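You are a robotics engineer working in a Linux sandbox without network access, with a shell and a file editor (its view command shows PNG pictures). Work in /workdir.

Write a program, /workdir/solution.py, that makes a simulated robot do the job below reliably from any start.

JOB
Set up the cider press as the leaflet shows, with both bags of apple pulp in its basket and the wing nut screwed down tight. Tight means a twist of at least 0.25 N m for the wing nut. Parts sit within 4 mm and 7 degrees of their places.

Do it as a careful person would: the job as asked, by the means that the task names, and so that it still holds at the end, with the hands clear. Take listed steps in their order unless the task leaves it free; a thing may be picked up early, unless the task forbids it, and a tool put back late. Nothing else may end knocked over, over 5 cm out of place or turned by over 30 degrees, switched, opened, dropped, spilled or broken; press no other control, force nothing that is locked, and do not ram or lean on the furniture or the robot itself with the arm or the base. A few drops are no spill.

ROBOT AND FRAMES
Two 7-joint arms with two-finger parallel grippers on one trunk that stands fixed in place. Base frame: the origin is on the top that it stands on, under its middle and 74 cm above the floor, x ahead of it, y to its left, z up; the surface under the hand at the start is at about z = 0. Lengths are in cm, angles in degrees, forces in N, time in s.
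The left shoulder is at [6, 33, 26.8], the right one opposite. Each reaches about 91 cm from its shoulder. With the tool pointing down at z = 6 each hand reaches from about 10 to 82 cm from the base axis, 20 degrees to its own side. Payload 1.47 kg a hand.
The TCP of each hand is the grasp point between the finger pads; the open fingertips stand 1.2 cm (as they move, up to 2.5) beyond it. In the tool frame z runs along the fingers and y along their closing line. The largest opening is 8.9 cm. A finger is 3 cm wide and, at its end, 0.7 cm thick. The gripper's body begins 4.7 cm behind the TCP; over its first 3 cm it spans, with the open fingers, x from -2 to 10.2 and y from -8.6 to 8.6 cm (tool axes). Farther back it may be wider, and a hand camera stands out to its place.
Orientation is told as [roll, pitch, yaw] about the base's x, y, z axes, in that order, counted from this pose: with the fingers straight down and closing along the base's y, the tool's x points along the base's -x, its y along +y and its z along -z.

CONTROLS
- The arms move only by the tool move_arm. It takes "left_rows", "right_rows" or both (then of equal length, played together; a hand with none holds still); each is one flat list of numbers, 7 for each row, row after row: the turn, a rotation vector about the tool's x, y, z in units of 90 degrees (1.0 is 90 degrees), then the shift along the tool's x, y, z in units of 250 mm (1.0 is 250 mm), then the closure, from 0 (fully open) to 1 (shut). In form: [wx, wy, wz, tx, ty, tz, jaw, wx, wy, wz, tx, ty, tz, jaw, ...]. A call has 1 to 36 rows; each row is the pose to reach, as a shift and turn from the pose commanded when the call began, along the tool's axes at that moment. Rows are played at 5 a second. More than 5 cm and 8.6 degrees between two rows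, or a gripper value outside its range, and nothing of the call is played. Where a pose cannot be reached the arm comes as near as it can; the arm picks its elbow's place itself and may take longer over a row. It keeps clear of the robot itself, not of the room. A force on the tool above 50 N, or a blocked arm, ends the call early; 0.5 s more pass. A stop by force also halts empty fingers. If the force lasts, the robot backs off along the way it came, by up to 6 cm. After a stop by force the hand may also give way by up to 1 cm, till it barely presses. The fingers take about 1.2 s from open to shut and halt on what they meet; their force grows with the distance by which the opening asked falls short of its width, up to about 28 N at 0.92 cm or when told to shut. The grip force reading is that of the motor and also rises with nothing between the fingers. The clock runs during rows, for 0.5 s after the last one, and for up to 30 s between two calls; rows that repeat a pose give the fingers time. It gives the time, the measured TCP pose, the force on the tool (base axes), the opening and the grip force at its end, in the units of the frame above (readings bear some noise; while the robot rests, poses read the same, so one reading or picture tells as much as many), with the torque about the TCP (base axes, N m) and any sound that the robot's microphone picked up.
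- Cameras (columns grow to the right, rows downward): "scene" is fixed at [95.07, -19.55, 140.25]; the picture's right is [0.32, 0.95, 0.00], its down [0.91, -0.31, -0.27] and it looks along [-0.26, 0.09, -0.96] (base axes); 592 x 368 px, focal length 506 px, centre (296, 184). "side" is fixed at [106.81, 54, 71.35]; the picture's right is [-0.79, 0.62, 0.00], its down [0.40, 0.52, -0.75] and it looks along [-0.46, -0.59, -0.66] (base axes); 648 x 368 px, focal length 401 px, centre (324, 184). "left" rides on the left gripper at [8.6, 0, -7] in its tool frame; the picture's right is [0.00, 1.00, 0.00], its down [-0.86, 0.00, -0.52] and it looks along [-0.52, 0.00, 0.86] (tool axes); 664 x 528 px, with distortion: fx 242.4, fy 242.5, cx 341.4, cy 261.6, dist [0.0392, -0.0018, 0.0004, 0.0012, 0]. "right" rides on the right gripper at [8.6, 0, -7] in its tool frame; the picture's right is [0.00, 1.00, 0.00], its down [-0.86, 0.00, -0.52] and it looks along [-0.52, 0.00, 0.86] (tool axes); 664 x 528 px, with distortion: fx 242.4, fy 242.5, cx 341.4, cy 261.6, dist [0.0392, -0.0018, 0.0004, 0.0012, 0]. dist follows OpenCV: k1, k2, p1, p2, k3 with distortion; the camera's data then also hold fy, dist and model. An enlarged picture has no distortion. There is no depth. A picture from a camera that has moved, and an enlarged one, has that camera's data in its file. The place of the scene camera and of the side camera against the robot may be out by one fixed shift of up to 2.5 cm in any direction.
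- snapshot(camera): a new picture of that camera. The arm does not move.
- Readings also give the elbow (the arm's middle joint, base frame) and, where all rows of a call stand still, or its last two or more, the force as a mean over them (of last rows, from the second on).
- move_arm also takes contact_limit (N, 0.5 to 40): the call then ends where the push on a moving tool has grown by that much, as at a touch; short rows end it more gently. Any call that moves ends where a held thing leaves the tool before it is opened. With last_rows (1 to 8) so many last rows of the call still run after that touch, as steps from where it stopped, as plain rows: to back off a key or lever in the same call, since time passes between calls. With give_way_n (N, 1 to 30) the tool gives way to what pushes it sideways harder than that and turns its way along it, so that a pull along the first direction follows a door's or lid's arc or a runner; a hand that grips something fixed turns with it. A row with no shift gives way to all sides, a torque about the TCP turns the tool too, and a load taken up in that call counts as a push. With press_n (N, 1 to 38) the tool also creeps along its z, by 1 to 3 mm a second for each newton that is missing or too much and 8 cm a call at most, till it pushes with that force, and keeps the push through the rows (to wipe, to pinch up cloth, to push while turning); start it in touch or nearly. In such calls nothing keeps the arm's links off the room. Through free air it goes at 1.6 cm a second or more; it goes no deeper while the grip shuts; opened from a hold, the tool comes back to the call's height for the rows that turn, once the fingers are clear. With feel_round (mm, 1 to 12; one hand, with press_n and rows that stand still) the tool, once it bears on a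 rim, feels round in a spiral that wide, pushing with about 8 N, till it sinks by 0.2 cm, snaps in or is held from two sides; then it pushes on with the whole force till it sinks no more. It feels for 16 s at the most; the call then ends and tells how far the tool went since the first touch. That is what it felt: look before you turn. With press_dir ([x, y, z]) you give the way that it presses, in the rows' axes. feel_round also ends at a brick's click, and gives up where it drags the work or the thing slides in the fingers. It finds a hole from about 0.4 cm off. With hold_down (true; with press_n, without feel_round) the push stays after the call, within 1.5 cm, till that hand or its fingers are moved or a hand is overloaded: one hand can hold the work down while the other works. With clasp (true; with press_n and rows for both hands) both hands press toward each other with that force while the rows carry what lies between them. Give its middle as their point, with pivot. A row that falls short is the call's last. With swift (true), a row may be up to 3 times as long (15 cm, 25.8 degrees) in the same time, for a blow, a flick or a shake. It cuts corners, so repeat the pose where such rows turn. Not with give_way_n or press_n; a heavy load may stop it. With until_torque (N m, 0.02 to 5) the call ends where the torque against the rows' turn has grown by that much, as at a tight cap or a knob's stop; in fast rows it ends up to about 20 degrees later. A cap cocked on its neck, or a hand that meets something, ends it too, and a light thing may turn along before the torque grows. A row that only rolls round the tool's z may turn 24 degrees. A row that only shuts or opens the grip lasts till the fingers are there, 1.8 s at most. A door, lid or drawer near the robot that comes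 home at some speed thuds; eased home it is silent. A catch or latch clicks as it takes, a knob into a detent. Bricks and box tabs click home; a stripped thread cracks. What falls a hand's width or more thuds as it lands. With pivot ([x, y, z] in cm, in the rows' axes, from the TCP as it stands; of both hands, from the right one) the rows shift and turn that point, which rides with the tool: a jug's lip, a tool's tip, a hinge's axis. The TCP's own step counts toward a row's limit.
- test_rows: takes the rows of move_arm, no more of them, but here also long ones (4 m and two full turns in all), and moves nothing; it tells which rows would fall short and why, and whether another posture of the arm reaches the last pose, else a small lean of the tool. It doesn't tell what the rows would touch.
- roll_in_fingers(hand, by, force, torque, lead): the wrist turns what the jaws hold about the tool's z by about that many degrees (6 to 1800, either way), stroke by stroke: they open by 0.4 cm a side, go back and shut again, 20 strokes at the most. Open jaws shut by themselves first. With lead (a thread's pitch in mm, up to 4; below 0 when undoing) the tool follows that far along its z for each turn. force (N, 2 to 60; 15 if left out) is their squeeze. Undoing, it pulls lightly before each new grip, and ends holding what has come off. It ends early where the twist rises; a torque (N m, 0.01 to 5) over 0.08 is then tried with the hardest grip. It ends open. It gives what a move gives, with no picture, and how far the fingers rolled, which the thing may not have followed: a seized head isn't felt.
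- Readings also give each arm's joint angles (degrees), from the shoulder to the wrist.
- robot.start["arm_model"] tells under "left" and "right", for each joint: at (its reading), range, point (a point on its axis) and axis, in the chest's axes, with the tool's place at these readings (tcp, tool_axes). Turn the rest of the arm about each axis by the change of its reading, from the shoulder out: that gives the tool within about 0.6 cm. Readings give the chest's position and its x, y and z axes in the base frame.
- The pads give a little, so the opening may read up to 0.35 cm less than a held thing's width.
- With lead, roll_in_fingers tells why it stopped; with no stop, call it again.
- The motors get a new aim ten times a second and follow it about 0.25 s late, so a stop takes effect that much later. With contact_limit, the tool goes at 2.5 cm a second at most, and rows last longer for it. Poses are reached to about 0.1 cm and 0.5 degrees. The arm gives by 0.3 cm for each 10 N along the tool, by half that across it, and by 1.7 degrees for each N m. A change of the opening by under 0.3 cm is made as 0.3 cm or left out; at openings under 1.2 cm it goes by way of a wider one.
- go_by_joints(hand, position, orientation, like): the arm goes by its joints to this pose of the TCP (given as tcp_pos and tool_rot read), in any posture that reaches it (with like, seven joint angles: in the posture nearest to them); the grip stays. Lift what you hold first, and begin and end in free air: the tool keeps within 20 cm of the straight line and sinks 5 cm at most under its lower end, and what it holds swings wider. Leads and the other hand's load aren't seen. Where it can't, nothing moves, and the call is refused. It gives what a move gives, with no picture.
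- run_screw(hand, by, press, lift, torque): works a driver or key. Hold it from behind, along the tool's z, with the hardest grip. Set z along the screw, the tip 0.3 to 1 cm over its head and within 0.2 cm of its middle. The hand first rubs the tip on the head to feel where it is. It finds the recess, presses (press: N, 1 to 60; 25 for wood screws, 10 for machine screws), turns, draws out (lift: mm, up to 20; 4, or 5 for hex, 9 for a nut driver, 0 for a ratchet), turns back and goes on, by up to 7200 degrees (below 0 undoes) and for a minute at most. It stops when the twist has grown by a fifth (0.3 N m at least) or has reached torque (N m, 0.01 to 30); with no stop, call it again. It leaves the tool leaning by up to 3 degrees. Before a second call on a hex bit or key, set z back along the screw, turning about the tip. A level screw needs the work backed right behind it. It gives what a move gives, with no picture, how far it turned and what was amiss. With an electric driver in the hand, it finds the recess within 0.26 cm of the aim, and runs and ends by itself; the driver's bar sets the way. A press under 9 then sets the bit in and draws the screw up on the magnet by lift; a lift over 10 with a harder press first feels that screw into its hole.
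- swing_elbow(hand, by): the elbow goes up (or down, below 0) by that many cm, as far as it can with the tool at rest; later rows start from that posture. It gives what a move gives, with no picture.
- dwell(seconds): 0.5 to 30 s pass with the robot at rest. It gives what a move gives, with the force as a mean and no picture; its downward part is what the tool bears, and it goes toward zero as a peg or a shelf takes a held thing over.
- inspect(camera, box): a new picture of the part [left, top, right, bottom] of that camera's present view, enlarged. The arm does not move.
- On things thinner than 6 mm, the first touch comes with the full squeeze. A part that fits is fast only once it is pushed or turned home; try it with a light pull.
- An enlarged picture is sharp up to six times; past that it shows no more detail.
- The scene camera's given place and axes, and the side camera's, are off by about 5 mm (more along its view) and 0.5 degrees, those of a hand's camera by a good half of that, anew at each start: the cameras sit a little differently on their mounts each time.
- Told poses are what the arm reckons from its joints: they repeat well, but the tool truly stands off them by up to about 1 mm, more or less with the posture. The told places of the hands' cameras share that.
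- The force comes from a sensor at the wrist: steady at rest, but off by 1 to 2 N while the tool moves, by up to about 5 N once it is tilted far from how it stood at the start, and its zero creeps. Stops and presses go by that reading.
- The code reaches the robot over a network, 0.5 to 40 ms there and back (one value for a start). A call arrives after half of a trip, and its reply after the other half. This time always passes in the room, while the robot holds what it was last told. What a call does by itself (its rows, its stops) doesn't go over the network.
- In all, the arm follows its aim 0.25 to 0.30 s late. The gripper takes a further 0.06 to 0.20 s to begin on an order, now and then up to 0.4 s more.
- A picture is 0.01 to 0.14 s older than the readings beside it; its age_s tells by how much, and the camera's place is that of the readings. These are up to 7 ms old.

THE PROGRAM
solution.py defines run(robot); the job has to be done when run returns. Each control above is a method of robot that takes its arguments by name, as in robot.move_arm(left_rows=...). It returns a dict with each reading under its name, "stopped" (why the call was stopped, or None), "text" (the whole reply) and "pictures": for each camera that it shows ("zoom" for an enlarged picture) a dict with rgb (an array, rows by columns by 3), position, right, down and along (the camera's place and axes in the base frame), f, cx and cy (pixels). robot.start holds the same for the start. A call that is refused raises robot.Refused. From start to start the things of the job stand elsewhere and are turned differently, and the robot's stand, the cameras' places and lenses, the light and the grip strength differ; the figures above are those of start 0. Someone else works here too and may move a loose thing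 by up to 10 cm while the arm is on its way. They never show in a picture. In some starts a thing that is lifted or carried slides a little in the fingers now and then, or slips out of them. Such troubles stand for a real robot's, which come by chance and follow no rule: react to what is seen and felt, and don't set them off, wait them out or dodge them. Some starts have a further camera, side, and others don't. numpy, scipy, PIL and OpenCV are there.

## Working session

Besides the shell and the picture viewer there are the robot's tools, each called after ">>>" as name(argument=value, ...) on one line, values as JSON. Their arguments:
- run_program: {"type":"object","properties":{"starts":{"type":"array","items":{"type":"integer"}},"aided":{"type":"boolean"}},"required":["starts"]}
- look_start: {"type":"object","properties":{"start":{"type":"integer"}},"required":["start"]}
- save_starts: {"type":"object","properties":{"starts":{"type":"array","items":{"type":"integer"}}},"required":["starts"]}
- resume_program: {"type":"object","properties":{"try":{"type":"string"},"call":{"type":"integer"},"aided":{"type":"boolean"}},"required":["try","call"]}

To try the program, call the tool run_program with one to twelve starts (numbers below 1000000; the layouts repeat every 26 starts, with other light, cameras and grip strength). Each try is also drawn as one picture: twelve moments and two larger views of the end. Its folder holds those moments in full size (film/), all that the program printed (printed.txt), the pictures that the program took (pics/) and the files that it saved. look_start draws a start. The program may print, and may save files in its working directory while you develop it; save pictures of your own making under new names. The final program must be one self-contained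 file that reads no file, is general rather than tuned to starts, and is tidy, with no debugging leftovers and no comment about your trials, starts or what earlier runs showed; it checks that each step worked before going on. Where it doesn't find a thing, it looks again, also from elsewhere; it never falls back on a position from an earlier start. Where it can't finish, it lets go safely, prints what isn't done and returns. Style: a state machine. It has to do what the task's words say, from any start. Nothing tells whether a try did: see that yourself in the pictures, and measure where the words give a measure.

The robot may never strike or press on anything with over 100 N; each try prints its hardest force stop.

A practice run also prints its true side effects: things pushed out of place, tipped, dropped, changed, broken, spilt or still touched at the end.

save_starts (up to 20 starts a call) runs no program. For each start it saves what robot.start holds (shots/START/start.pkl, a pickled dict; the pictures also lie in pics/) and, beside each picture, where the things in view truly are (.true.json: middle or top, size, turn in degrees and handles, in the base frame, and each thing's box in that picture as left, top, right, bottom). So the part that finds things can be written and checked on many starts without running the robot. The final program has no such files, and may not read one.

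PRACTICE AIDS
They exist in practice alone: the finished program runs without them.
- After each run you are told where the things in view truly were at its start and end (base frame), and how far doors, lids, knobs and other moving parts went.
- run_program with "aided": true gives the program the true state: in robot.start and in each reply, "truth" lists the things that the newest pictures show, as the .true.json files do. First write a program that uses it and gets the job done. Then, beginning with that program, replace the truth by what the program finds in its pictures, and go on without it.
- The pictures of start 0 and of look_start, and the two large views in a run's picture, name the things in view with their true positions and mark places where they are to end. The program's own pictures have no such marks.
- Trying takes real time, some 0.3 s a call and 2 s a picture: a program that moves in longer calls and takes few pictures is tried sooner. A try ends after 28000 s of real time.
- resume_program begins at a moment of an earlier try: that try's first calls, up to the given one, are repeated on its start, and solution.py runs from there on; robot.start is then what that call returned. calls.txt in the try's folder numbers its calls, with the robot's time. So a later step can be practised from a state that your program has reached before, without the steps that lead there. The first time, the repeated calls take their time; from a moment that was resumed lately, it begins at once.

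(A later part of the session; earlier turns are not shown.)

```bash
    "staple": Kind([(0, 8, 11.3, 0), (0, -8, 11.3, 0)], grips(0, 0, 2.8, 0, UPRIGHT, 0.8, 0.7), 0.8, 2.4, 1.8, near=3.0, drop=0.6, stand=0.6),
    "bag": Kind([(0, 0, 5.1, 0), (0, 0, 5.1, 180)], [g for s in (1, -1) for g in grips(2.85, 3.3 * s, 5.9, 90 * s, (3, 12, 20), 4.9, 0.7)],
                4.9, 7.0, 7.5, aside=-0.1, near=4.2, drop=3.7, bias=(0.4, -0.3)),
    "half-moon plate": Kind([(0, 0, 12.1, 0), (0, 0, 12.1, 180)],
                            [g for s in (1, -1) for g in grips(3, 2.1 * s, 1.4, 90 * s, (15, 25), 1.5, 0.8)
                             + grips(3, -2.1 * s, 1.4, 90 * s, (-22, -32), 1.5, 0.8)], 1.55, 3.2, 2.2, near=3.2, drop=1.2),
    "block": Kind([(0, 2.4, 14.9, 0), (0, -2.4, 14.9, 0)],
                  grips(2.8, 0, 1.0, 0, (0, 10, 20), 2.6, 0.8) + grips(-2.8, 0, 1.0, 0, (-12, -20, -30), 2.6, 0.8), 2.6, 4.2, 3.2, aside=0.6),
    "thrust plate": Kind([(0, 0, 17.5, 0)], grips(0, 0, 0.75, 0, UPRIGHT, 2.9, 0.7), 3.0, 4.8, 3.9),
    "washer": Kind([(0, 0, 19.5, 0)], grips(0, 0, -0.35, 0, UPRIGHT[:5], 3.4, 0.55), 3.4, 5.2, 4.4, stand=1.2),
    "wing nut": Kind([(0, 0, 21.0, 0)], grips(0, 0, 1.9, 0, UPRIGHT, 3.2, 0.7), 3.2, 5.0, 4.2),
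}


@dataclass
class Plan:
    cost: float
    part: Thing
    hand: Hand
    grip: np.ndarray     # the tool in the part's frame
    seat: tuple
    place: np.ndarray    # the part in the press frame


def entry_height(name):
    """Height over its place from which a part comes straight down."""
    return 4.5 if name == "staple" else SPINDLE_TOP + 1.2 - KINDS[name].seats[0][2]


def make_plan(part, seats, pan, hands, relief):
    """The easiest way to take a part and bring it to one of the seats, with either hand; None if there is none."""
    kind, symmetry = KINDS[part.name], part.shape.symmetry
    turns = np.array([frame(yaw=360 * k / symmetry) for k in range(symmetry)])
    ends = [(seat, frame(*seat) @ frame(yaw=yaw)) for seat in seats
            for yaw in np.arange(0, 360, 360 / (ANY_TURN if part.name == "wing nut" else symmetry))]
    options = []
    for cost, grip in kind.grips:
        takes = part.pose @ turns @ grip
        puts = pan.pose @ np.array([raised(place, kind.drop) for _, place in ends]) @ grip
        above = raised(puts, entry_height(part.name) + 0.8 - kind.drop)
        take_room, put_room = relief.crowding(takes, kind.spread), relief.crowding(puts, kind.release)
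        for hand in hands:
            take = take_room + np.maximum(hand.strain(takes, relief), hand.strain(raised(takes, 7), relief))
            put = put_room + np.maximum(hand.strain(puts, relief), hand.strain(above, relief))
            way = np.linalg.norm(takes[0, :2, 3] - hand.chain.shoulder[:2]) / 25
            for i in np.argsort(take)[:3]:
                for j in np.argsort(put)[:3]:
                    swing = abs(wrap(heading_of(takes[i]) - heading_of(puts[j]))) / 180
                    options.append((Plan(cost + take[i] + put[j] + way + swing, part, hand, turns[i] @ grip, *ends[j]), takes[i], above[j]))
    for plan, take, over in sorted(options, key=lambda option: option[0].cost)[:40]:
        outline = np.r_[gripper_skin(kind.width), moved(inverse(plan.grip), part.shape.corners)]
        if np.isfinite(plan.cost) and plan.hand.flight(take, over, relief, outline):
            return plan
    return None
E
cat > dev/p6.py <<'E'


# ---------------------------------------------------------------- the job

TABLE = [(x, y) for x in (22, 46, 70, 94) for y in (-60, -36, -12, 12, 36, 60)]
CALIBRATION_VIEWS = ((-110, 0, 31, 0), (-55, -15, 30, 0), (0, 0, 33, 10), (0, 0, 33, -10), (55, -15, 30, 0), (110, 0, 31, 0))
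PROBES = [(0, 0), *arc(0.17, steps=4)[:-1], *arc(0.33, 30, 390, 6)[:-1]]
STANDING = (0.5, 0.5, 0.3, 2, 2, 4)
NUT_TORQUE, NUT_PITCH_MM, NUT_SEAT = 0.4, 2.0, 19.9
MOST_SETBACKS = 14


class Job:
    """The state machine. Each state is a method that returns the next state; a Trouble leads to `recover`."""

    def __init__(self, robot):
        self.robot = robot
        self.hands = [Hand(robot, "left"), Hand(robot, "right")]
        self.pan = self.leaflet = self.plan = None
        self.loose, self.seated, self.holders = [], [], []
        self.held = None                    # the carried part in the tool frame
        self.scene_shift = np.eye(4)
        self.tight = False
        self.setbacks = 0

    def run(self):
        state = self.prepare
        while state:
            trace(self, state)  #dbg
            try:
                state = state()
            except (Trouble, self.robot.Refused) as trouble:
                print(f"Setback in '{state.__name__}': {trouble}.")
                self.setbacks += 1
                state = self.recover if self.setbacks <= MOST_SETBACKS else self.withdraw if self.setbacks < MOST_SETBACKS + 3 else self.report

    # ---- what is known of the table

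    def things(self, *but):
        return [thing for thing in (self.pan, self.leaflet, *self.seated, *self.loose) if thing and thing not in but]

    def relief(self, *but):
        return Relief([body for thing in self.things(*but) + self.holders for body in thing.bodies()])

    def free_seats(self, name):
        return [seat for seat in KINDS[name].seats if not any((part.name, part.seat) == (name, seat) for part in self.seated)]

    def missing(self, name):
        return len(self.free_seats(name)) - sum(part.name == name for part in self.loose)

    def move_press(self, pose):
        for part in self.seated:
            part.pose = pose @ inverse(self.pan.pose) @ part.pose
        self.pan.pose = pose

    # ---- moving and looking

    def fly(self, hand, goal):
        """Bring one hand to a pose while the other keeps out of the way."""
        relief = self.relief()
        for other in self.hands:
            if other is not hand:
                other.park(relief)
        hand.fly(goal, relief, None if self.held is None else moved(self.held, self.plan.part.shape.corners))

    def lookouts(self):
        """Wide views of the table, each from another place."""
        for hand in self.hands:
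            hand.park(self.relief())
        view = View(mosaic(self.robot, "scene"))
        view.pose = self.scene_shift @ view.pose
        yield view
        for radius, bearing, tilt in ((34, 8, 0), (46, -35, -15), (46, 20, -15), (50, -10, -25)):
            for hand in self.hands:
                self.fly(hand, hand.polar(radius, bearing, 44, tilt))
                yield hand.view(mosaic(self.robot, hand.side))

    def sight(self, hand, part, reach):
        """Look for a loose part near where it is thought to be; True if it is there."""
        sought = Thing(part.name + " with holder" * bool(part.holder), part.pose)
        leeway = np.multiply(STANDING, (1, 1, 0.3, 0, 0, 1) if part.holder else 1)
        view = hand.look(sought.corners(), reach + 1)
        match = locate(view, sought, reach, self.things(part), leeway)
        note("sight", view, sought, match, self.things(part), part.pose)  #dbg
        if match < 0.5:
            return False
        part.pose = sought.pose if lean_of(sought.pose) > 2.5 else frame(*sought.pose[:3, 3], yaw_of(sought.pose))
        if part.holder:
            part.holder.pose = part.pose
        return True

    def look_down_on(self, thing, hands):
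        """Bring the camera of the nearest hand over a thing, unless it already has a good view; gives that hand."""
        hand = min(hands, key=lambda hand: np.linalg.norm(hand.chain.shoulder - thing.pose[:3, 3]))
        if not hand.overlooks(thing.corners()):
            self.fly(hand, hand.viewpoint(thing.corners().mean(0), self.relief()))
        return hand

    def check_press(self, hand, load=()):
        """Update the pan's place from where the hand is; True if it is about where it was."""
        view, pan = hand.look(self.pan.corners(), 1.0), Thing("pan", self.pan.pose)
        match = fit_thing([view], pan, (0.2, 0.2, 0, 0, 0, 1), [*self.seated, *load], BLURS[2:])
        note("press", view, pan, match, [*self.seated, *load], self.pan.pose)  #dbg
        if match > 0.4:
            self.move_press(pan.pose)
        return match > 0.4

    def holding(self):
        return self.held is not None and abs(self.plan.hand.opening - KINDS[self.plan.part.name].width) < 0.5

    def check_load(self):
        """See how the carried part sits between the fingers."""
        hand, part = self.plan.hand, self.plan.part
        if not self.holding():
            raise Trouble(f"the {part.name} has slipped out")
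        seen = Thing(part.name, hand.pose @ self.held)
        view = hand.look(seen.corners(), 1.5)
        match = locate_in_jaws(view, seen, hand.pose, self.things())
        note("load", view, seen, match, self.things(), hand.pose @ self.held)  #dbg
        if match < 0.35:
            raise Trouble(f"the {part.name} cannot be made out between the fingers")
        self.held = inverse(hand.pose) @ seen.pose
        return seen

    def let_go(self, opening):
        hand = self.plan.hand
        hand.set_opening(opening, 3)
        self.held = None
        hand.follow([raised(hand.pose, 3)], 1.5)

    def target(self, height, outward=0.0, along=0.0, probe=(0, 0)):
        """The tool pose that holds the carried part level, at a height over its place."""
        plan = self.plan
        x, y, _, yaw = plan.seat
        axes = (self.pan.pose @ frame(yaw=math.degrees(math.atan2(y, x)) if y else yaw))[:2, :2]
        shift = axes @ np.add([outward, along * np.sign(plan.grip[1, 3])], probe)
        place = self.pan.pose @ plan.place
        if plan.part.shape.symmetry == ANY_TURN:
            place = place @ frame(yaw=yaw_of(plan.grip @ self.held))
        return frame(*shift, height) @ place @ inverse(self.held)

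    def height_left(self):
        """How high the carried part is over its place."""
        return (self.plan.hand.pose @ self.held)[2, 3] - self.plan.seat[2]

    def lower(self, height, enough, outward=0.0, along=0.0, pace=0.25):
        """Lower the carried part to a height over its place; where it lands higher than `enough`, try again a little to the side."""
        hand = self.plan.hand
        for probe in PROBES:
            hand.settle(self.target(self.height_left(), outward, along, probe), 0.5)
            touched = hand.feel(self.target(height, outward, along, probe), 4.0, pace)
            if not self.holding():
                raise Trouble(f"the {self.plan.part.name} has slipped out")
            say("lower", height, probe, touched, "left %.2f" % self.height_left(), hand.force)  #dbg
            if not touched or self.height_left() < enough:
                return
            self.check_load()
            if self.height_left() < enough:
                return
            hand.follow([raised(hand.pose, 0.6)], 0.5)
        raise Trouble(f"the {self.plan.part.name} does not go down to its place")

    # ---- states

    def prepare(self):
        for hand in self.hands:
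            hand.closure = 0.0
            hand.follow([raised(hand.pose, max(0, 38 - hand.pose[2, 3]))])
            hand.unfold(hand.rest)
        return self.find_press

    def find_press(self):
        """Find the pan, and the leaflet, which the arms have to keep clear of."""
        found = None
        for count, view in enumerate(self.lookouts()):
            for match, leaflet in search(view, "leaflet", TABLE[2:4] + TABLE[8:10], 14, 0)[:1] if not self.leaflet else ():
                note("leaflet", view, leaflet, match)  #dbg
                self.leaflet = leaflet if match > 0.6 else None
            for match, rim in search(view, "pan rim", TABLE, 12, 0)[:1] if not found else ():
                note("pan", view, rim, match)  #dbg
                found, self.pan_seen_afar = (rim if match > 0.4 else None), count == 0
            if found and (self.leaflet or count >= 2):
                break
        if not found:
            print("The press pan is not to be seen.")
            return self.withdraw
        if not self.pan:
            self.pan = Thing("pan", found.pose)
        elif np.linalg.norm((found.pose - self.pan.pose)[:3, 3]) < 1.0 and self.check_press(self.look_down_on(self.pan, self.hands)):
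            return self.find_parts
        self.move_press(frame(*found.pose[:3, 3], yaw_of(self.pan.pose)))
        return self.calibrate

    def calibrate(self):
        """Look at the pan from many sides, to learn both where it stands and how the hands' cameras truly sit."""
        shots, middle = [], self.pan.pose[:3, 3].copy()
        for hand in self.hands:
            for aim in CALIBRATION_VIEWS:
                goal = hand.aimed(middle, *aim)
                if hand.flight(hand.pose, goal, self.relief(), hand.outline()):
                    self.fly(hand, goal)
                    shots.append((hand, hand.look(self.pan.corners(), 2.5)))
        if not shots:
            raise Trouble("the pan is out of reach")
        views, rims = [view for _, view in shots], [Thing("pan rim", self.pan.pose) for _ in shots]
        for view, rim in zip(views, rims):
            locate(view, rim, 3.5, (), (0.5, 0.5, 0, 0, 0, 0))
        self.move_press(frame(*np.median([rim.pose[:3, 3] for rim in rims], axis=0), yaw_of(self.pan.pose)))
        for name in ("pan rim", "pan"):
            if name == "pan":
                self.move_press(self.pan.pose @ frame(yaw=spout_turn(views, self.pan.pose)))
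            pan, start = Thing(name, self.pan.pose), self.pan.pose
            errors = {hand: hand.mount_error for hand in self.hands}

            def arrange(values):
                pan.pose = start @ frame(*values[12:14], 0, values[14])
                for k, hand in enumerate(self.hands):
                    hand.mount_error = errors[hand] @ nudge(values[6 * k:6 * k + 6])
                for hand, view in shots:
                    view.pose = view.told @ hand.mount_error
                return [(view, pan) for view in views]

            match = fit(arrange, [0.3] * 14 + [3 * (name == "pan")], (0.6, *BLURS) if name == "pan rim" else BLURS[2:], self.seated)[1]
            self.move_press(pan.pose)
            for view in views: note("cal", view, pan, match)  #dbg
        if match < 0.5:
            for hand in self.hands:
                hand.mount_error = np.eye(4)
            self.pan = self.pan if self.seated else None
            raise Trouble("the views of the pan do not agree")
        if self.pan_seen_afar:
            self.scene_shift = frame(*self.pan.pose[:3, 3] - middle) @ self.scene_shift
        return self.find_parts

    def find_parts(self):
        """Find every part that is still to go on, and confirm each from close by."""
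        self.holders = [holder for holder in self.holders if not any(part.holder is holder for part in self.loose)]
        self.loose = []
        for view in self.lookouts():
            guesses = [guess for name in KINDS if self.missing(name) for guess in guess_parts(view, name, self.things())]
            guesses = [part for match, part in sorted(guesses, key=lambda guess: -guess[0]) if match > 0.4]
            while True:
                picked = []
                for part in guesses:
                    if self.missing(part.name) and not overlap(part, self.things()):
                        picked.append(part)
                        self.loose.append(part)
                if not picked:
                    break
                for part in sorted(picked, key=lambda part: -part.pose[1, 3]):
                    guesses.remove(part)
                    self.confirm(part)
            if not any(map(self.missing, KINDS)):
                return self.choose
        print("Not to be seen:", ", ".join(filter(self.missing, KINDS)))
        return self.choose

    def confirm(self, part):
        try:
            there = self.sight(self.look_down_on(part, self.hands), part, 2.0) and not overlap(part, self.things(part))
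        except OutOfReach:
            there = False
        if not there:
            self.loose.remove(part)
        elif part.holder:
            self.holders.append(part.holder)

    def choose(self):
        """Take up the leaflet's next step."""
        name = next((name for name in KINDS if self.free_seats(name)), None)
        if name is None:
            return self.tighten
        plans = [make_plan(part, self.free_seats(name), self.pan, self.hands, self.relief(part)) for part in self.loose if part.name == name]
        self.plan = min(filter(None, plans), key=lambda plan: plan.cost, default=None)
        if not self.plan:
            print(f"There is no {name} that can be taken to its place.")
            return self.withdraw
        show_plan(self)  #dbg
        return self.approach

    def approach(self):
        part, hand = self.plan.part, self.plan.hand
        hand.closure = 1 - KINDS[part.name].spread / FULL_OPENING
        self.fly(hand, raised(part.pose @ self.plan.grip, 7))
        expected = part.pose
        if not self.sight(hand, part, 1.5):
            raise Trouble(f"the {part.name} is not where it was")
        gap, turn = apart(expected, part.pose)
        return self.grasp if gap < 0.8 and turn < 8 else self.choose

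    def grasp(self):
        part, hand = self.plan.part, self.plan.hand
        take = part.pose @ self.plan.grip
        hand.settle(raised(take, 6))
        if hand.feel(take):
            if hand.pose[2, 3] > take[2, 3] + 0.5:
                raise Trouble(f"the fingers met something above the {part.name}")
            hand.follow([raised(hand.pose, 0.3)], 0.5)
        hand.set_opening(0, 1)
        self.held = inverse(self.plan.grip)
        say("width", hand.opening)  #dbg
        if not self.holding():
            self.held = None
            raise Trouble(f"the fingers missed the {part.name}")
        self.loose.remove(part)
        hand.follow([raised(hand.pose, 4)], 2)
        return self.carry

    def carry(self):
        name, hand = self.plan.part.name, self.plan.hand
        self.check_load()
        self.fly(hand, self.target(entry_height(name), KINDS[name].aside))
        if not self.check_press(hand, [self.check_load()]):
            raise Trouble("the press is not where it was")
        return self.place

    def place(self):
        part, hand, kind = self.plan.part, self.plan.hand, KINDS[self.plan.part.name]
        entry = entry_height(part.name)
        hand.settle(self.target(entry, kind.aside))
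        if entry - 2.2 > kind.near:
            self.lower(entry - 2.2, entry - 2.0, kind.aside)
            self.lower(kind.near, kind.near + 0.3, kind.aside, pace=0.5)
            self.check_load()
        sunk = (hand.pose @ inverse(self.plan.grip) - hand.pose @ self.held)[2, 3]
        self.lower(max(-0.5, kind.drop - sunk) if kind.drop else -0.5, kind.drop + 0.35, *kind.bias)
        part.pose, part.seat, part.holder = hand.pose @ self.held, self.plan.seat, None
        self.seated.append(part)
        self.let_go(kind.release)
        return self.choose if part.name == "wing nut" else self.verify

    def verify(self):
        """Look whether the part that was just let go sits in its place."""
        part, hand = self.plan.part, self.plan.hand
        part.pose = self.pan.pose @ self.plan.place
        self.fly(hand, hand.viewpoint(self.pan.pose[:3, 3], self.relief()))
        self.seated.remove(part)
        self.check_press(hand, [part])
        part.pose = place = self.pan.pose @ self.plan.place
        view = hand.look(part.corners(), 2.0)
        match = locate(view, part, 0.5, self.things(), (0.3, 0.3, 0.3, 2, 2, 4))
        note("verify", view, part, match, self.things(), place)  #dbg
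        part.pose = place
        self.seated.append(part)
        return self.choose

    def tighten(self):
        nut, hand = self.seated[-1], self.plan.hand
        pose = tool_frame(nut.pose[:3, 3], heading_of(hand.pose))
        pose = raised(pose, KINDS["wing nut"].grips[0][1][2, 3] + 0.2)
        hand.set_opening(KINDS["wing nut"].spread)
        hand.settle(raised(pose, 3))
        if hand.feel(pose):
            raise Trouble("the fingers met something above the wing nut")
        for _ in range(5):
            reply = hand.read(self.robot.roll_in_fingers(hand=hand.side, by=1800, force=15, torque=NUT_TORQUE, lead=NUT_PITCH_MM))
            say(reply["stopped"], reply["fingers rolled"], hand.pose[:3, 3] - pose[:3, 3], hand.force)  #dbg
            if "rose to the torque" in (reply["stopped"] or ""):
                self.tight = True
                break
        hand.closure = 1 - KINDS["wing nut"].spread / FULL_OPENING
        hand.follow([raised(hand.pose, 4)], 1.5)
        return self.withdraw

    def clear_hands(self):
        """Put back what is carried, and bring both hands to rest."""
        if self.plan:
            part, hand = self.plan.part, self.plan.hand
            if self.holding():
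                self.fly(hand, raised(part.pose @ inverse(self.held), 4))
                hand.feel(raised(part.pose @ inverse(self.held), -0.5), 4.0, 0.25)
                self.loose.append(part)
            if hand.closure > 0.99:
                hand.set_opening(max(hand.opening + 1.0, KINDS[part.name].release), 3)
            self.held = None
        for hand in self.hands:
            hand.park(self.relief())

    def recover(self):
        self.clear_hands()
        return self.find_press

    def withdraw(self):
        self.clear_hands()
        return self.report

    def report(self):
        undone = [f"{len(self.free_seats(name))} x {name} not in place" for name in KINDS if self.free_seats(name)]
        undone += ["wing nut not tight"] * (not self.tight)
        print("Not done: " + "; ".join(undone) + "." if undone else "The press is set up and the wing nut is tight.")


def run(robot):
    Job(robot).run()
E
python - <<'E'
p=open('/workdir/dev/p4.py').read()
p+='''

def spout_turn(views, pose):
    """By how much the pan's pose has to be turned for the spout to lie where the views show it."""
    def match(yaw):
        spout, rim = Thing("pan spout", pose @ frame(yaw=yaw)), [Thing("pan rim", pose)]
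        return sum(view.edge_match(spout, np.zeros((1, 3)), 0.25, rim)[0] + 0.3 * view.colour_match(spout, others=rim)[0] for view in views)

    return max(np.arange(-180, 180, 2.5), key=match)
'''
open('/workdir/dev/p4.py','w').write(p)
p=open('/workdir/dev/p5.py').read()
p=p.replace('''def entry_height(name):''','''def guess_parts(view, name, others):
    """Where a wide view may show parts of a kind, as (match, part)."""
    stand = KINDS[name].stand
    guesses = [(match * (0.75 if stand else 1), part) for match, part in search(view, name, TABLE, 12, TRAY_FLOOR, others, 10)]
    for match, both in search(view, name + " with holder", TABLE, 12, stand, others, 10) if stand else ():
        guesses.append((match, Thing(name, both.pose, holder=Thing(name + " holder", both.pose))))
    return guesses


def entry_height(name):''')
open('/workdir/dev/p5.py','w').write(p)
p=open('/workdir/dev/p6.py').read()
T='TABLE = [(x, y) for x in (22, 46, 70, 94) for y in (-60, -36, -12, 12, 36, 60)]\n'
open('/workdir/dev/p6.py','w').write(p.replace(T,''))
p=open('/workdir/dev/p1.py').read()
p=p.replace("TOOL_AT_REST =",T+"TOOL_AT_REST =",1).replace('''    """A step did not go as planned."""
''','''    """A step did not go as planned."""


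class OutOfReach(Trouble):
    """An arm cannot get to a place; it has not moved."""
''')
open('/workdir/dev/p1.py','w').write(p)
p=open('/workdir/dev/p3.py').read()
p=p.replace('raise Trouble(f"the {self.side} arm finds no way")','raise OutOfReach(f"the {self.side} arm finds no way")').replace('raise Trouble(f"the {self.side} arm cannot get over','raise OutOfReach(f"the {self.side} arm cannot get over')
open('/workdir/dev/p3.py','w').write(p)
E
cat > dev/dbg.py <<'E'


# ---- dev only: logging against the practice aid
import pickle, time
np.set_printoptions(suppress=True, precision=2, linewidth=200)
DBG = dict(truth=[], log=[], time=0, job=None, known={})
class Spy:
    def __init__(self, robot): self._r = robot; self.start = robot.start; self.Refused = robot.Refused
    def __getattr__(self, name):
        f = getattr(self._r, name)
        def call(**k):
            r = f(**k); DBG["time"] = r.get("time_s", DBG["time"])
            if name == "inspect":
                if k["box"][:2] == [0, 0] or DBG.get("last") != ("inspect", k["camera"]) or k["camera"] != "scene": DBG["truth"] = []
                DBG["truth"] = list({(t["name"], tuple(t["centre"])): t for t in DBG["truth"] + r.get("truth", [])}.values())
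            DBG["last"] = (name, k.get("camera"))
            if r.get("stopped") and "contact_limit" not in k and name != "roll_in_fingers": print("      !", name, r["stopped"])
            for key in r:
                if "sound" in key and r[key]: print("      sound", r[key])
            return r
        return call
def say(*a): print("     ", *a)
def trace(job, state):
    DBG["job"] = job
    print("[%.0f s, cpu %.0f] %s" % (DBG["time"], time.process_time(), state.__name__), *[h.joints[[0, 2]].round(0) for h in job.hands], flush=True)
def show_plan(job):
    p = job.plan; take = p.part.pose @ p.grip
    print("   PLAN", p.part.name, p.hand.side, "cost %.1f" % p.cost, "at", p.part.pose[:3, 3], "h %.0f t %.0f" % (heading_of(take), tilt_of(take)), "put h %.0f" % heading_of(job.pan.pose @ p.place @ p.grip), p.seat)
def rel(a, b, sym):
    d = inverse(a) @ b
    return "%5.2f %5.2f %5.2f y%5.1f t%4.1f" % (*d[:3, 3], 0 if sym == ANY_TURN else wrap(yaw_of(d) * sym) / sym, lean_of(d))
def note(tag, view, thing, match, others=(), before=None):
    name = thing.name.replace(" with holder", "").replace(" rim", ""); sym = thing.shape.symmetry
    ts = true_things(DBG["truth"]); c = [t for t in ts if t.name == name]
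    if name == "washer": sym = ANY_TURN
    line = "    %-7s %-18s m %.2f" % (tag, thing.name, match)
    if before is not None: line += " | moved " + rel(before, thing.pose, sym)
    if c:
        t = min(c, key=lambda t: np.linalg.norm(moved(t.pose, t.shape.corners).mean(0) - thing.corners().mean(0)))
        line += " | err " + rel(t.pose, thing.pose, sym)[:-6] + " tilt %d/%.0f" % (t.tilt, lean_of(thing.pose))
        pans = [p for p in ts if p.name == "pan"]
        if tag == "verify" and pans: line += " | TRUE " + rel(pans[0].pose @ inverse(DBG["job"].pan.pose) @ before, t.pose, sym)[:-6]
    if tag != "cal" or DBG.get("lastline") != line[:32]: print(line)
    DBG["lastline"] = line[:32]
    rgb = view.picture["rgb"]
    DBG["log"].append(dict(tag=tag, time=DBG["time"], cam={**view.picture, "rgb": cv2.imencode(".jpg", rgb, [1, 95])[1]}, pose=view.pose, screens=view.screens, name=thing.name, after=thing.pose, before=before,
                           match=match, others=[(o.name, o.pose) for o in others], truth=DBG["truth"]))
_init = View.__init__
def _keep(self, picture, *a): _init(self, picture, *a); self.picture = picture
View.__init__ = _keep
_run = run
def run(robot):
    try: _run(Spy(robot))
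    finally: pickle.dump(DBG["log"], open("log.pkl", "wb"))
E
cat > build.sh <<'E'
#!/bin/bash
# build.sh dev|final [extra files]
cd /workdir/dev
if [ "$1" = final ]; then cat p1.py p2.py p3.py p4.py p5.py p6.py | grep -v '#dbg$' > ../solution.py
else shift; cat p1.py p2.py p3.py p4.py p5.py p6.py truth.py dbg.py "$@" > ../solution.py; fi
python -m py_compile ../solution.py && wc -l ../solution.py
E
chmod +x build.sh; ./build.sh dev
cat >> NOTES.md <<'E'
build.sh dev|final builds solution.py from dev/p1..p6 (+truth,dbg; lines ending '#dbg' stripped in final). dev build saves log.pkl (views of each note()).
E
cat > dev/t17.py <<'E'
exec(open('/workdir/dev/lib.py').read())
for k in sorted(DATA):
    d=load(k); x,p=RES[k]; V=[hand_view(v,nudge(x[:6] if v["side"]=="left" else x[6:12])) for v in d["views"] if v["tag"]=="pan"]
    t0=time.time(); print(k,len(V),spout_turn(V,p),spout_turn(V[:2],p),"%.1fs"%(time.time()-t0))
E
python dev/t17.py
```

```text
1509 ../solution.py
26 10 0.0 0.0 3.1s
27 11 0.0 0.0 3.2s
28 9 0.0 0.0 2.8s
29 11 0.0 0.0 3.4s
30 7 0.0 0.0 2.2s
32 10 0.0 0.0 3.0s
33 10 0.0 0.0 3.0s
34 10 0.0 0.0 3.0s
35 9 0.0 0.0 2.8s
37 12 0.0 0.0 3.4s
```

>>> run_program(starts=[52,53,54,62], aided=true)

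```text
start 52: the program ran to its end; ended at 1894 s after 1211 calls; force stops 0; side effects: none; picture: runs/029_start52/film.png
truly, at the start (base frame, cm): press pan middle [53.6, -3.4, 11.1], turned 91.0 degrees; drain plate middle [43.9, -22.6, 1.6], turned 85.0 degrees; basket half middle [41.7, -38.2, 5.4], turned 85.0 degrees; lock staple middle [62.5, -43.7, 2.7], turned 85.0 degrees; apple pulp bag middle [44.6, 17.0, 3.9], turned 90.0 degrees; half-moon plate middle [44.1, 33.0, 1.8], turned 90.0 degrees; press block middle [59.7, -26.9, 1.7], turned 85.0 degrees; basket half middle [52.2, -39.0, 5.4], turned 85.0 degrees; lock staple middle [63.1, -36.7, 2.7], turned 85.0 degrees; apple pulp bag middle [54.1, 17.0, 3.9], turned 90.0 degrees; half-moon plate middle [57.2, 31.8, 1.8], turned -79.0 degrees; press block middle [60.1, -20.9, 1.7], turned 85.0 degrees; thrust plate middle [63.8, 14.4, 1.4], turned 8.0 degrees; brass washer middle [64.8, 24.5, 1.4], turned 90.0 degrees; wing nut middle [64.5, 34.5, 2.0], turned 90.0 degrees; press leaflet middle [19.5, 3.8, 13.3], turned 92.0 degrees
truly, at the end (base frame, cm): press pan middle [53.8, -2.9, 11.1], turned 91.0 degrees; drain plate middle [53.4, -2.9, 5.7], turned -143.0 degrees; basket half middle [49.8, -3.2, 9.5], turned 91.0 degrees; lock staple middle [53.5, -11.0, 13.4], turned 95.0 degrees; apple pulp bag middle [50.6, -3.1, 8.6], turned 89.0 degrees; half-moon plate middle [50.3, -2.9, 13.5], turned 90.0 degrees; press block middle [53.2, -0.6, 16.2], turned 91.0 degrees; basket half middle [57.0, -2.8, 9.5], turned -89.0 degrees; lock staple middle [53.3, 5.0, 13.4], turned -85.0 degrees; apple pulp bag middle [56.2, -3.1, 8.6], turned -89.0 degrees; half-moon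 plate middle [56.5, -2.7, 13.5], turned -87.0 degrees; press block middle [52.9, -5.8, 16.2], turned -89.0 degrees; thrust plate middle [53.2, -3.0, 18.5], turned 16.0 degrees; brass washer middle [53.3, -3.0, 19.7], turned 107.0 degrees; wing nut middle [53.3, -3.0, 21.5], turned -2.0 degrees
.01 -0.08  0.01 y  0.0 t 0.0 | err -0.10  0.01  0.01 y  0.0 tilt 0/0
[1677 s, cpu 826] grasp [16. -7.] [  6. -10.]
      width 3.29
[1684 s, cpu 826] carry [17. -8.] [  6. -10.]
    load    washer             m 0.88 | moved -0.09  0.05 -0.32 y  0.0 t 5.8 | err -0.30 -0.03 -0.26 y  0.0 tilt 0/6
    load    washer             m 0.91 | moved  0.20  0.09  0.49 y  0.0 t 8.7 | err -0.04  0.03  0.14 y  0.0 tilt 6/9
    press   pan                m 0.54 | moved -0.00 -0.06  0.00 y  0.2 t 0.0 | err -0.19 -0.02  0.00 y  0.3 tilt 0/0
[1688 s, cpu 826] place [51. -5.] [  6. -10.]
      lower 1.7999999999999998 (0, 0) False left 1.70 [0.2 0.7 0.5]
      lower 1.5 (0, 0) False left 1.61 [1.4 1.5 1. ]
    load    washer             m 0.89 | moved -0.36 -0.09 -0.66 y  0.0 t12.0 | err -0.40  0.01 -0.55 y  0.0 tilt 2/12
      lower -0.5 (0, 0) False left -0.35 [-2.8 -0.3  2.6]
[1700 s, cpu 826] verify [53. -5.] [  6. -10.]
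    press   pan                m 0.62 | moved -0.03  0.00  0.00 y  0.0 t 0.0 | err -0.22 -0.02  0.00 y  0.4 tilt 0/0
    verify  washer             m 0.92 | moved  0.10  0.05 -0.03 y  0.0 t 0.0 | err -0.13  0.09 -0.03 y  0.0 tilt 0/0 | TRUE  0.01  0.01  0.00 y  0.0
[1703 s, cpu 827] choose [41. -0.] [  6. -10.]
   PLAN wing nut left cost 2.7 at [64.42 34.56  0.42] h 90 t -0 put h 31 (0, 0, 21.0, 0)
[1703 s, cpu 827] approach [41. -0.] [  6. -10.]
    sight   wing nut           m 0.84 | moved -0.03  0.03 -0.07 y  0.0 t 0.2 | err  0.02  0.11 -0.05 y  0.1 tilt 0/0
[1707 s, cpu 828] grasp [ 17. -22.] [  6. -10.]
      width 3.19
[1714 s, cpu 828] carry [ 16. -21.] [  6. -10.]
    load    wing nut           m 0.78 | moved  0.08  0.13 -0.01 y  0.5 t 0.4 | err  0.14  0.13  0.01 y  0.4 tilt 0/1
    load    wing nut           m 0.78 | moved -0.12 -0.02  0.06 y  0.0 t 0.2 | err -0.07  0.07  0.04 y -0.4 tilt 1/0
    press   pan                m 0.69 | moved  0.04  0.02  0.00 y  0.1 t 0.0 | err -0.18 -0.00  0.00 y  0.4 tilt 0/0
[1718 s, cpu 828] place [40. -3.] [  6. -10.]
      lower -0.5 (0, 0) True left 0.03 [ 0.9  1.2 -1. ]
[1726 s, cpu 828] choose [39. -3.] [  6. -10.]
[1726 s, cpu 828] tighten [39. -3.] [  6. -10.]
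      None 1130.0 [ 0.14 -0.05 -0.65] [0.  1.  0.5]
      None 910.0 [ 0.11 -0.06 -1.  ] [-0.4  1.2  0.7]
      the twist at the wrist rose to the torque asked for 133.0 [ 0.08 -0.07 -1.08] [-0.1  1.1  0.6]
[1887 s, cpu 829] withdraw [16. 29.] [  6. -10.]
[1894 s, cpu 829] report [ 14. -16.] [  6. -10.]
The press is set up and the wing nut is tight.

start 53: the program ran to its end; ended at 956 s after 545 calls; force stops 0; side effects: none; picture: runs/029_start53/film.png
truly, at the start (base frame, cm): press pan middle [52.0, 6.6, 11.1], turned 94.0 degrees; drain plate middle [41.2, -12.8, 1.6], turned 88.0 degrees; basket half middle [39.7, -28.4, 5.4], turned 88.0 degrees; lock staple middle [60.8, -33.0, 2.7], turned 88.0 degrees; apple pulp bag middle [36.0, 31.7, 3.5], turned -99.0 degrees; half-moon plate middle [44.1, 43.0, 1.8], turned 90.0 degrees; press block middle [57.1, -16.3, 1.7], turned 88.0 degrees; basket half middle [50.2, -28.8, 5.4], turned 88.0 degrees; lock staple middle [61.0, -26.0, 2.7], turned 88.0 degrees; apple pulp bag middle [48.1, 23.3, 3.9], turned 145.0 degrees; half-moon plate middle [54.8, 40.5, 1.8], turned -5.0 degrees; press block middle [57.3, -10.3, 1.7], turned 88.0 degrees; thrust plate middle [64.8, 25.5, 1.4], turned 90.0 degrees; brass washer middle [64.8, 34.5, 1.4], turned 90.0 degrees; wing nut middle [64.5, 44.5, 2.0], turned 90.0 degrees; basket tray middle [49.9, -22.6, 1.5], turned 88.0 degrees
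truly, at the end (base frame, cm): press pan middle [52.0, 6.6, 11.1], turned 94.0 degrees; drain plate middle [51.5, 6.5, 5.7], turned -138.0 degrees; basket half middle [48.1, 6.4, 9.5], turned 94.0 degrees; lock staple middle [51.1, 14.7, 13.4], turned -84.0 degrees; apple pulp bag middle [54.2, 7.0, 8.6], turned -84.0 degrees; half-moon plate middle [48.5, 6.2, 13.5], turned 95.0 degrees; press block middle [51.4, 8.9, 16.2], turned 94.0 degrees; basket half middle [55.2, 7.0, 9.5], turned -86.0 degrees; lock staple middle [52.2, -1.2, 13.4], turned -85.0 degrees; apple pulp bag middle [48.4, 5.8, 8.6], turned 101.0 degrees; half-moon plate middle [54.3, 6.7, 13.5], turned -85.0 degrees; press block middle [51.7, 4.1, 16.2], turned 93.0 degrees; thrust plate middle [51.5, 6.5, 18.5], turned 94.0 degrees; brass washer middle [51.5, 6.5, 19.7], turned 109.0 degrees; wing nut middle [51.5, 6.6, 21.5], turned -5.0 degrees
oved -0.06  0.05  0.01 y  0.0 t 0.0 | err  0.08 -0.01  0.02 y  0.0 tilt 0/0
[729 s, cpu 138] grasp [ 9. -9.] [ 14. -16.]
      width 3.28
[736 s, cpu 138] carry [ 10. -10.] [ 14. -16.]
    load    washer             m 0.92 | moved  0.02 -0.00 -0.04 y  0.0 t 0.1 | err  0.06  0.02  0.03 y  0.0 tilt 0/0
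    load    washer             m 0.92 | moved -0.05 -0.05 -0.14 y  0.0 t 3.2 | err  0.04 -0.01 -0.15 y  0.0 tilt 3/3
    press   pan                m 0.65 | moved  0.02 -0.01  0.00 y  0.1 t 0.0 | err  0.11  0.02  0.00 y -0.1 tilt 0/0
[740 s, cpu 139] place [44. -6.] [ 14. -16.]
      lower 1.7999999999999998 (0, 0) False left 1.81 [-0.4  1.  -0.1]
      lower 1.5 (0, 0) False left 1.45 [-0.6  1.1 -0.3]
    load    washer             m 0.94 | moved  0.06 -0.01  0.21 y  0.0 t 0.0 | err  0.10 -0.03  0.06 y  0.0 tilt 0/0
      lower -0.5 (0, 0) True left 0.08 [-0.7  1.1  0.6]
[752 s, cpu 139] verify [44. -5.] [ 14. -16.]
    press   pan                m 0.69 | moved -0.02  0.00  0.00 y  0.0 t 0.0 | err  0.09  0.02  0.00 y -0.1 tilt 0/0
    verify  washer             m 0.90 | moved  0.00 -0.06  0.03 y  0.0 t 0.0 | err  0.07 -0.09  0.03 y  0.0 tilt 0/0 | TRUE  0.02  0.03 -0.00 y  0.0
[754 s, cpu 139] choose [39. -6.] [ 14. -16.]
   PLAN wing nut left cost 2.7 at [64.66 44.45  0.43] h 90 t -0 put h 34 (0, 0, 21.0, 0)
[754 s, cpu 140] approach [39. -6.] [ 14. -16.]
    sight   wing nut           m 0.84 | moved  0.02  0.03  0.01 y -0.0 t 0.2 | err -0.03 -0.13  0.04 y  0.0 tilt 0/0
[758 s, cpu 140] grasp [  8. -24.] [ 14. -16.]
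      width 3.19
[766 s, cpu 140] carry [  8. -24.] [ 14. -16.]
    load    wing nut           m 0.78 | moved  0.15 -0.11  0.02 y -0.2 t 0.6 | err -0.02 -0.07  0.01 y -0.1 tilt 0/0
    load    wing nut           m 0.77 | moved  0.32  0.04  0.16 y  0.1 t 0.9 | err  0.32 -0.10  0.23 y -0.0 tilt 0/1
    press   pan                m 0.69 | moved  0.02 -0.03  0.00 y  0.1 t 0.0 | err  0.11 -0.00  0.00 y -0.0 tilt 0/0
[770 s, cpu 141] place [36. -7.] [ 14. -16.]
      lower -0.5 (0, 0) True left 0.18 [ 1.4  1.  -1.8]
[777 s, cpu 141] choose [36. -6.] [ 14. -16.]
[777 s, cpu 141] tighten [36. -6.] [ 14. -16.]
      None 1120.0 [-0.24 -0.07 -0.59] [ 0.4  0.5 -0.1]
      None 900.0 [-0.17 -0.06 -1.01] [ 0.1  0.8 -0.2]
      the twist at the wrist rose to the torque asked for 181.0 [-0.25 -0.06 -1.14] [ 0.2  0.2 -0.2]
[952 s, cpu 141] withdraw [18. 14.] [ 14. -16.]
[956 s, cpu 141] report [-1. -5.] [ 14. -16.]
The press is set up and the wing nut is tight.

start 54: the program ran to its end; ended at 1485 s after 942 calls; force stops 0; side effects: none; picture: runs/029_start54/film.png
truly, at the start (base frame, cm): press pan middle [52.5, 12.3, 11.1], turned 91.0 degrees; drain plate middle [46.6, -6.7, 1.6], turned 173.0 degrees; basket half middle [45.4, -23.3, 5.4], turned 92.0 degrees; lock staple middle [66.7, -26.4, 2.7], turned 92.0 degrees; apple pulp bag middle [45.0, 31.6, 3.9], turned 92.0 degrees; half-moon plate middle [44.1, 47.6, 1.8], turned 92.0 degrees; press block middle [61.9, -10.0, 1.7], turned 92.0 degrees; basket half middle [55.9, -22.9, 5.4], turned 92.0 degrees; lock staple middle [66.5, -19.4, 2.7], turned 92.0 degrees; apple pulp bag middle [54.5, 31.9, 3.9], turned 92.0 degrees; half-moon plate middle [53.1, 47.8, 1.8], turned 92.0 degrees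; press block middle [61.7, -4.0, 1.7], turned 92.0 degrees; thrust plate middle [65.3, 30.7, 1.4], turned 92.0 degrees; brass washer middle [65.1, 39.7, 1.4], turned 92.0 degrees; wing nut middle [64.5, 49.7, 2.0], turned 92.0 degrees; press leaflet middle [19.8, 2.0, 13.3], turned 80.0 degrees
truly, at the end (base frame, cm): press pan middle [52.5, 12.3, 11.1], turned 91.0 degrees; drain plate middle [48.0, -6.8, 1.6], turned 172.0 degrees; basket half middle [45.4, -23.3, 5.4], turned 92.0 degrees; lock staple middle [66.7, -26.3, 2.7], turned 92.0 degrees; apple pulp bag middle [45.0, 31.6, 3.9], turned 92.0 degrees; half-moon plate middle [44.1, 47.6, 1.8], turned 92.0 degrees; press block middle [61.9, -10.0, 1.7], turned 92.0 degrees; basket half middle [55.9, -22.9, 5.4], turned 92.0 degrees; lock staple middle [66.5, -19.3, 2.7], turned 92.0 degrees; apple pulp bag middle [54.5, 31.9, 3.9], turned 92.0 degrees; half-moon plate middle [53.1, 47.8, 1.8], turned 92.0 degrees; press block middle [61.7, -4.0, 1.7], turned 92.0 degrees; thrust plate middle [65.3, 30.7, 1.4], turned 92.0 degrees; brass washer middle [65.1, 39.7, 1.4], turned 92.0 degrees; wing nut middle [64.5, 49.7, 2.0], turned 92.0 degrees
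3 -0.09  0.04 y -0.2 tilt 0/0
    sight   half-moon plate    m 0.76 | moved -0.22  0.14 -0.07 y -0.5 t 1.0 | err  0.01 -0.05 -0.07 y -0.3 tilt 0/1
    sight   half-moon plate    m 0.80 | moved -0.38  0.12  0.02 y -0.6 t 0.8 | err -0.10  0.07  0.02 y -0.3 tilt 0/1
    sight   washer with holder m 0.88 | moved  0.18 -0.15  0.01 y  0.0 t 0.0 | err  0.07  0.02  0.01 y  0.0 tilt 0/0
    sight   bag                m 0.65 | moved -0.05  0.12 -0.20 y -2.2 t 0.7 | err  0.01  0.07 -0.20 y -1.6 tilt 0/1
    sight   bag                m 0.72 | moved -0.05  0.02 -0.32 y -1.3 t 1.3 | err  0.08  0.01 -0.32 y -0.3 tilt 0/1
    sight   thrust plate       m 0.83 | moved  0.09 -0.07 -0.03 y  0.0 t 0.2 | err  0.03 -0.13 -0.03 y  0.0 tilt 0/0
    sight   block              m 0.95 | moved -0.15  0.01 -0.05 y -0.4 t 0.2 | err  0.05 -0.04 -0.05 y  0.2 tilt 0/0
    sight   drain plate        m 0.82 | moved -0.09  0.13 -0.05 y  0.0 t 0.2 | err  0.01  0.03 -0.05 y  0.0 tilt 0/0
    sight   block              m 0.89 | moved -0.18  0.04 -0.08 y -0.4 t 0.4 | err  0.08 -0.05 -0.08 y  0.1 tilt 0/0
    sight   staple with holder m 0.87 | moved -0.28  0.11 -0.00 y -0.5 t 0.0 | err  0.03 -0.06 -0.00 y  0.2 tilt 0/0
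    sight   basket half        m 0.74 | moved  0.20 -0.19  0.19 y -0.7 t 0.1 | err  0.06  0.04  0.19 y  0.1 tilt 0/0
    sight   basket half        m 0.72 | moved  0.06 -0.25  0.16 y -0.8 t 0.3 | err  0.02  0.02  0.16 y  0.1 tilt 0/0
    sight   staple with holder m 0.89 | moved -0.36  0.18  0.00 y -0.4 t 0.0 | err  0.04 -0.04  0.00 y  0.1 tilt 0/0
[1456 s, cpu 1142] choose [-2. -4.] [ 8. -3.]
   PLAN drain plate right cost 3.1 at [47.89 -6.83  0.35] h 165 t 37 put h -14 (0, 0, 4.5, 0)
[1456 s, cpu 1142] approach [-2. -4.] [ 8. -3.]
    sight   drain plate        m 0.71 | moved -0.03  0.05  0.04 y  0.0 t 0.3 | err  0.04 -0.01 -0.02 y  0.0 tilt 0/0
[1462 s, cpu 1142] grasp [-2. -4.] [24. 16.]
      width 2.55
[1470 s, cpu 1142] carry [-2. -4.] [25. 16.]
    load    drain plate        m 0.89 | moved -0.05  0.07 -0.02 y  0.0 t 0.2 | err  0.02 -0.05 -0.02 y  0.0 tilt 0/0
Setback in 'carry': the right arm finds no way.
[1470 s, cpu 1142] withdraw [-2. -4.] [25. 16.]
[1484 s, cpu 1143] report [-2. -4.] [-4. -3.]
Not done: 1 x drain plate not in place; 2 x basket half not in place; 2 x staple not in place; 2 x bag not in place; 2 x half-moon plate not in place; 2 x block not in place; 1 x thrust plate not in place; 1 x washer not in place; 1 x wing nut not in place; wing nut not tight.

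start 62: the program ran to its end; ended at 1096 s after 811 calls; force stops 0; side effects: none; picture: runs/029_start62/film.png
truly, at the start (base frame, cm): press pan middle [54.5, 1.7, 11.1], turned 92.0 degrees; drain plate middle [40.7, -19.7, 1.6], turned 93.0 degrees; basket half middle [40.7, -35.4, 5.4], turned 93.0 degrees; lock staple middle [62.0, -38.0, 2.7], turned 93.0 degrees; apple pulp bag middle [44.6, 22.0, 3.9], turned 90.0 degrees; half-moon plate middle [44.1, 38.0, 1.8], turned 90.0 degrees; press block middle [56.9, -21.7, 1.7], turned 93.0 degrees; basket half middle [51.1, -34.8, 5.4], turned 93.0 degrees; lock staple middle [61.6, -31.0, 2.7], turned 93.0 degrees; apple pulp bag middle [54.1, 22.0, 3.9], turned 90.0 degrees; half-moon plate middle [53.1, 38.0, 1.8], turned 90.0 degrees; press block middle [56.5, -15.7, 1.7], turned 93.0 degrees; thrust plate middle [64.8, 20.5, 1.4], turned 90.0 degrees; brass washer middle [64.8, 29.5, 1.4], turned 90.0 degrees; wing nut middle [64.5, 39.5, 2.0], turned 90.0 degrees; press leaflet middle [19.9, 5.7, 13.3], turned 87.0 degrees
truly, at the end (base frame, cm): press pan middle [54.7, 2.0, 11.1], turned 92.0 degrees; drain plate middle [46.6, -20.8, 2.9], turned 96.0 degrees; basket half middle [40.7, -35.4, 5.4], turned 93.0 degrees; lock staple middle [62.0, -38.0, 2.7], turned 93.0 degrees; apple pulp bag middle [44.6, 22.0, 3.9], turned 90.0 degrees; half-moon plate middle [44.1, 38.0, 1.8], turned 90.0 degrees; press block middle [57.1, -21.9, 1.7], turned 94.0 degrees; basket half middle [51.1, -34.8, 5.4], turned 93.0 degrees; lock staple middle [61.6, -31.0, 2.7], turned 93.0 degrees; apple pulp bag middle [54.1, 22.0, 3.9], turned 90.0 degrees; half-moon plate middle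 [53.1, 38.0, 1.8], turned 90.0 degrees; press block middle [56.5, -15.7, 1.7], turned 93.0 degrees; thrust plate middle [64.8, 20.5, 1.4], turned 90.0 degrees; brass washer middle [64.8, 29.5, 1.4], turned 90.0 degrees; wing nut middle [64.5, 39.5, 2.0], turned 90.0 degrees
t 0/1
    sight   half-moon plate    m 0.83 | moved  0.09  0.44  0.13 y  0.0 t 0.5 | err  0.01  0.18  0.13 y -0.2 tilt 0/1
    sight   washer with holder m 0.88 | moved  0.27  0.28  0.01 y  0.0 t 0.0 | err -0.02 -0.25  0.01 y  0.0 tilt 0/0
    sight   bag                m 0.76 | moved -0.18  0.38 -0.17 y -0.2 t 1.2 | err  0.03  0.28 -0.17 y  0.2 tilt 0/1
    sight   bag                m 0.70 | moved -0.06  0.31 -0.15 y  0.0 t 1.2 | err  0.01  0.27 -0.15 y  0.4 tilt 0/1
    sight   thrust plate       m 0.74 | moved -0.22 -0.17 -0.07 y  0.0 t 0.2 | err -0.27  0.02 -0.07 y  0.0 tilt 0/0
    sight   block              m 0.88 | moved  0.49  0.47  0.02 y  0.4 t 0.8 | err  0.35  0.01  0.02 y  0.0 tilt 0/1
    sight   drain plate        m 0.41 | moved  1.12  1.00 -0.05 y  0.0 t 2.3 | err  0.41 -0.45 -1.35 y  0.0 tilt 13/2
    sight   block              m 0.91 | moved  0.14  0.45  0.09 y  0.2 t 0.5 | err -0.08 -0.06  0.09 y  0.1 tilt 0/0
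    sight   staple with holder m 0.85 | moved -0.15 -0.41  0.01 y  0.8 t 0.0 | err -0.04 -0.26  0.01 y -0.2 tilt 0/0
    sight   basket half        m 0.72 | moved -0.52 -0.50  0.72 y -0.9 t 0.2 | err  0.02  0.12  0.72 y -0.0 tilt 0/0
    sight   basket half        m 0.73 | moved -0.72 -0.47  0.63 y -0.7 t 0.1 | err  0.03  0.05  0.63 y -0.0 tilt 0/0
    sight   staple with holder m 0.86 | moved  0.25  0.72  0.00 y  0.7 t 0.0 | err  0.04 -0.03  0.00 y  0.3 tilt 0/0
    sight   drain plate        m 0.42 | moved -0.03  0.09 -0.06 y  0.0 t 2.4 | err  0.42 -0.39 -1.36 y  0.0 tilt 13/2
    sight   drain plate        m 0.40 | moved  0.39  1.25 -0.01 y  0.0 t 2.1 | err  0.40 -0.47 -1.31 y  0.0 tilt 13/2
    sight   drain plate        m 0.49 | moved  0.03  0.00  0.04 y  0.0 t 1.5 | err -0.68  0.03 -1.26 y  0.0 tilt 13/1
    sight   drain plate        m 0.44 | moved -0.08 -0.79  0.24 y  0.0 t 0.5 | err -0.19 -0.09 -1.06 y  0.0 tilt 13/0
    sight   drain plate        m 0.45 | moved  0.71 -0.20  0.31 y  0.0 t 0.4 | err -0.18 -0.18 -0.99 y  0.0 tilt 13/0
Not to be seen: drain plate
[1094 s, cpu 733] choose [-0. -6.] [12.  4.]
There is no drain plate that can be taken to its place.
[1094 s, cpu 733] withdraw [-0. -6.] [12.  4.]
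[1096 s, cpu 733] report [-0. -6.] [ 2. -7.]
Not done: 1 x drain plate not in place; 2 x basket half not in place; 2 x staple not in place; 2 x bag not in place; 2 x half-moon plate not in place; 2 x block not in place; 1 x thrust plate not in place; 1 x washer not in place; 1 x wing nut not in place; wing nut not tight.
```

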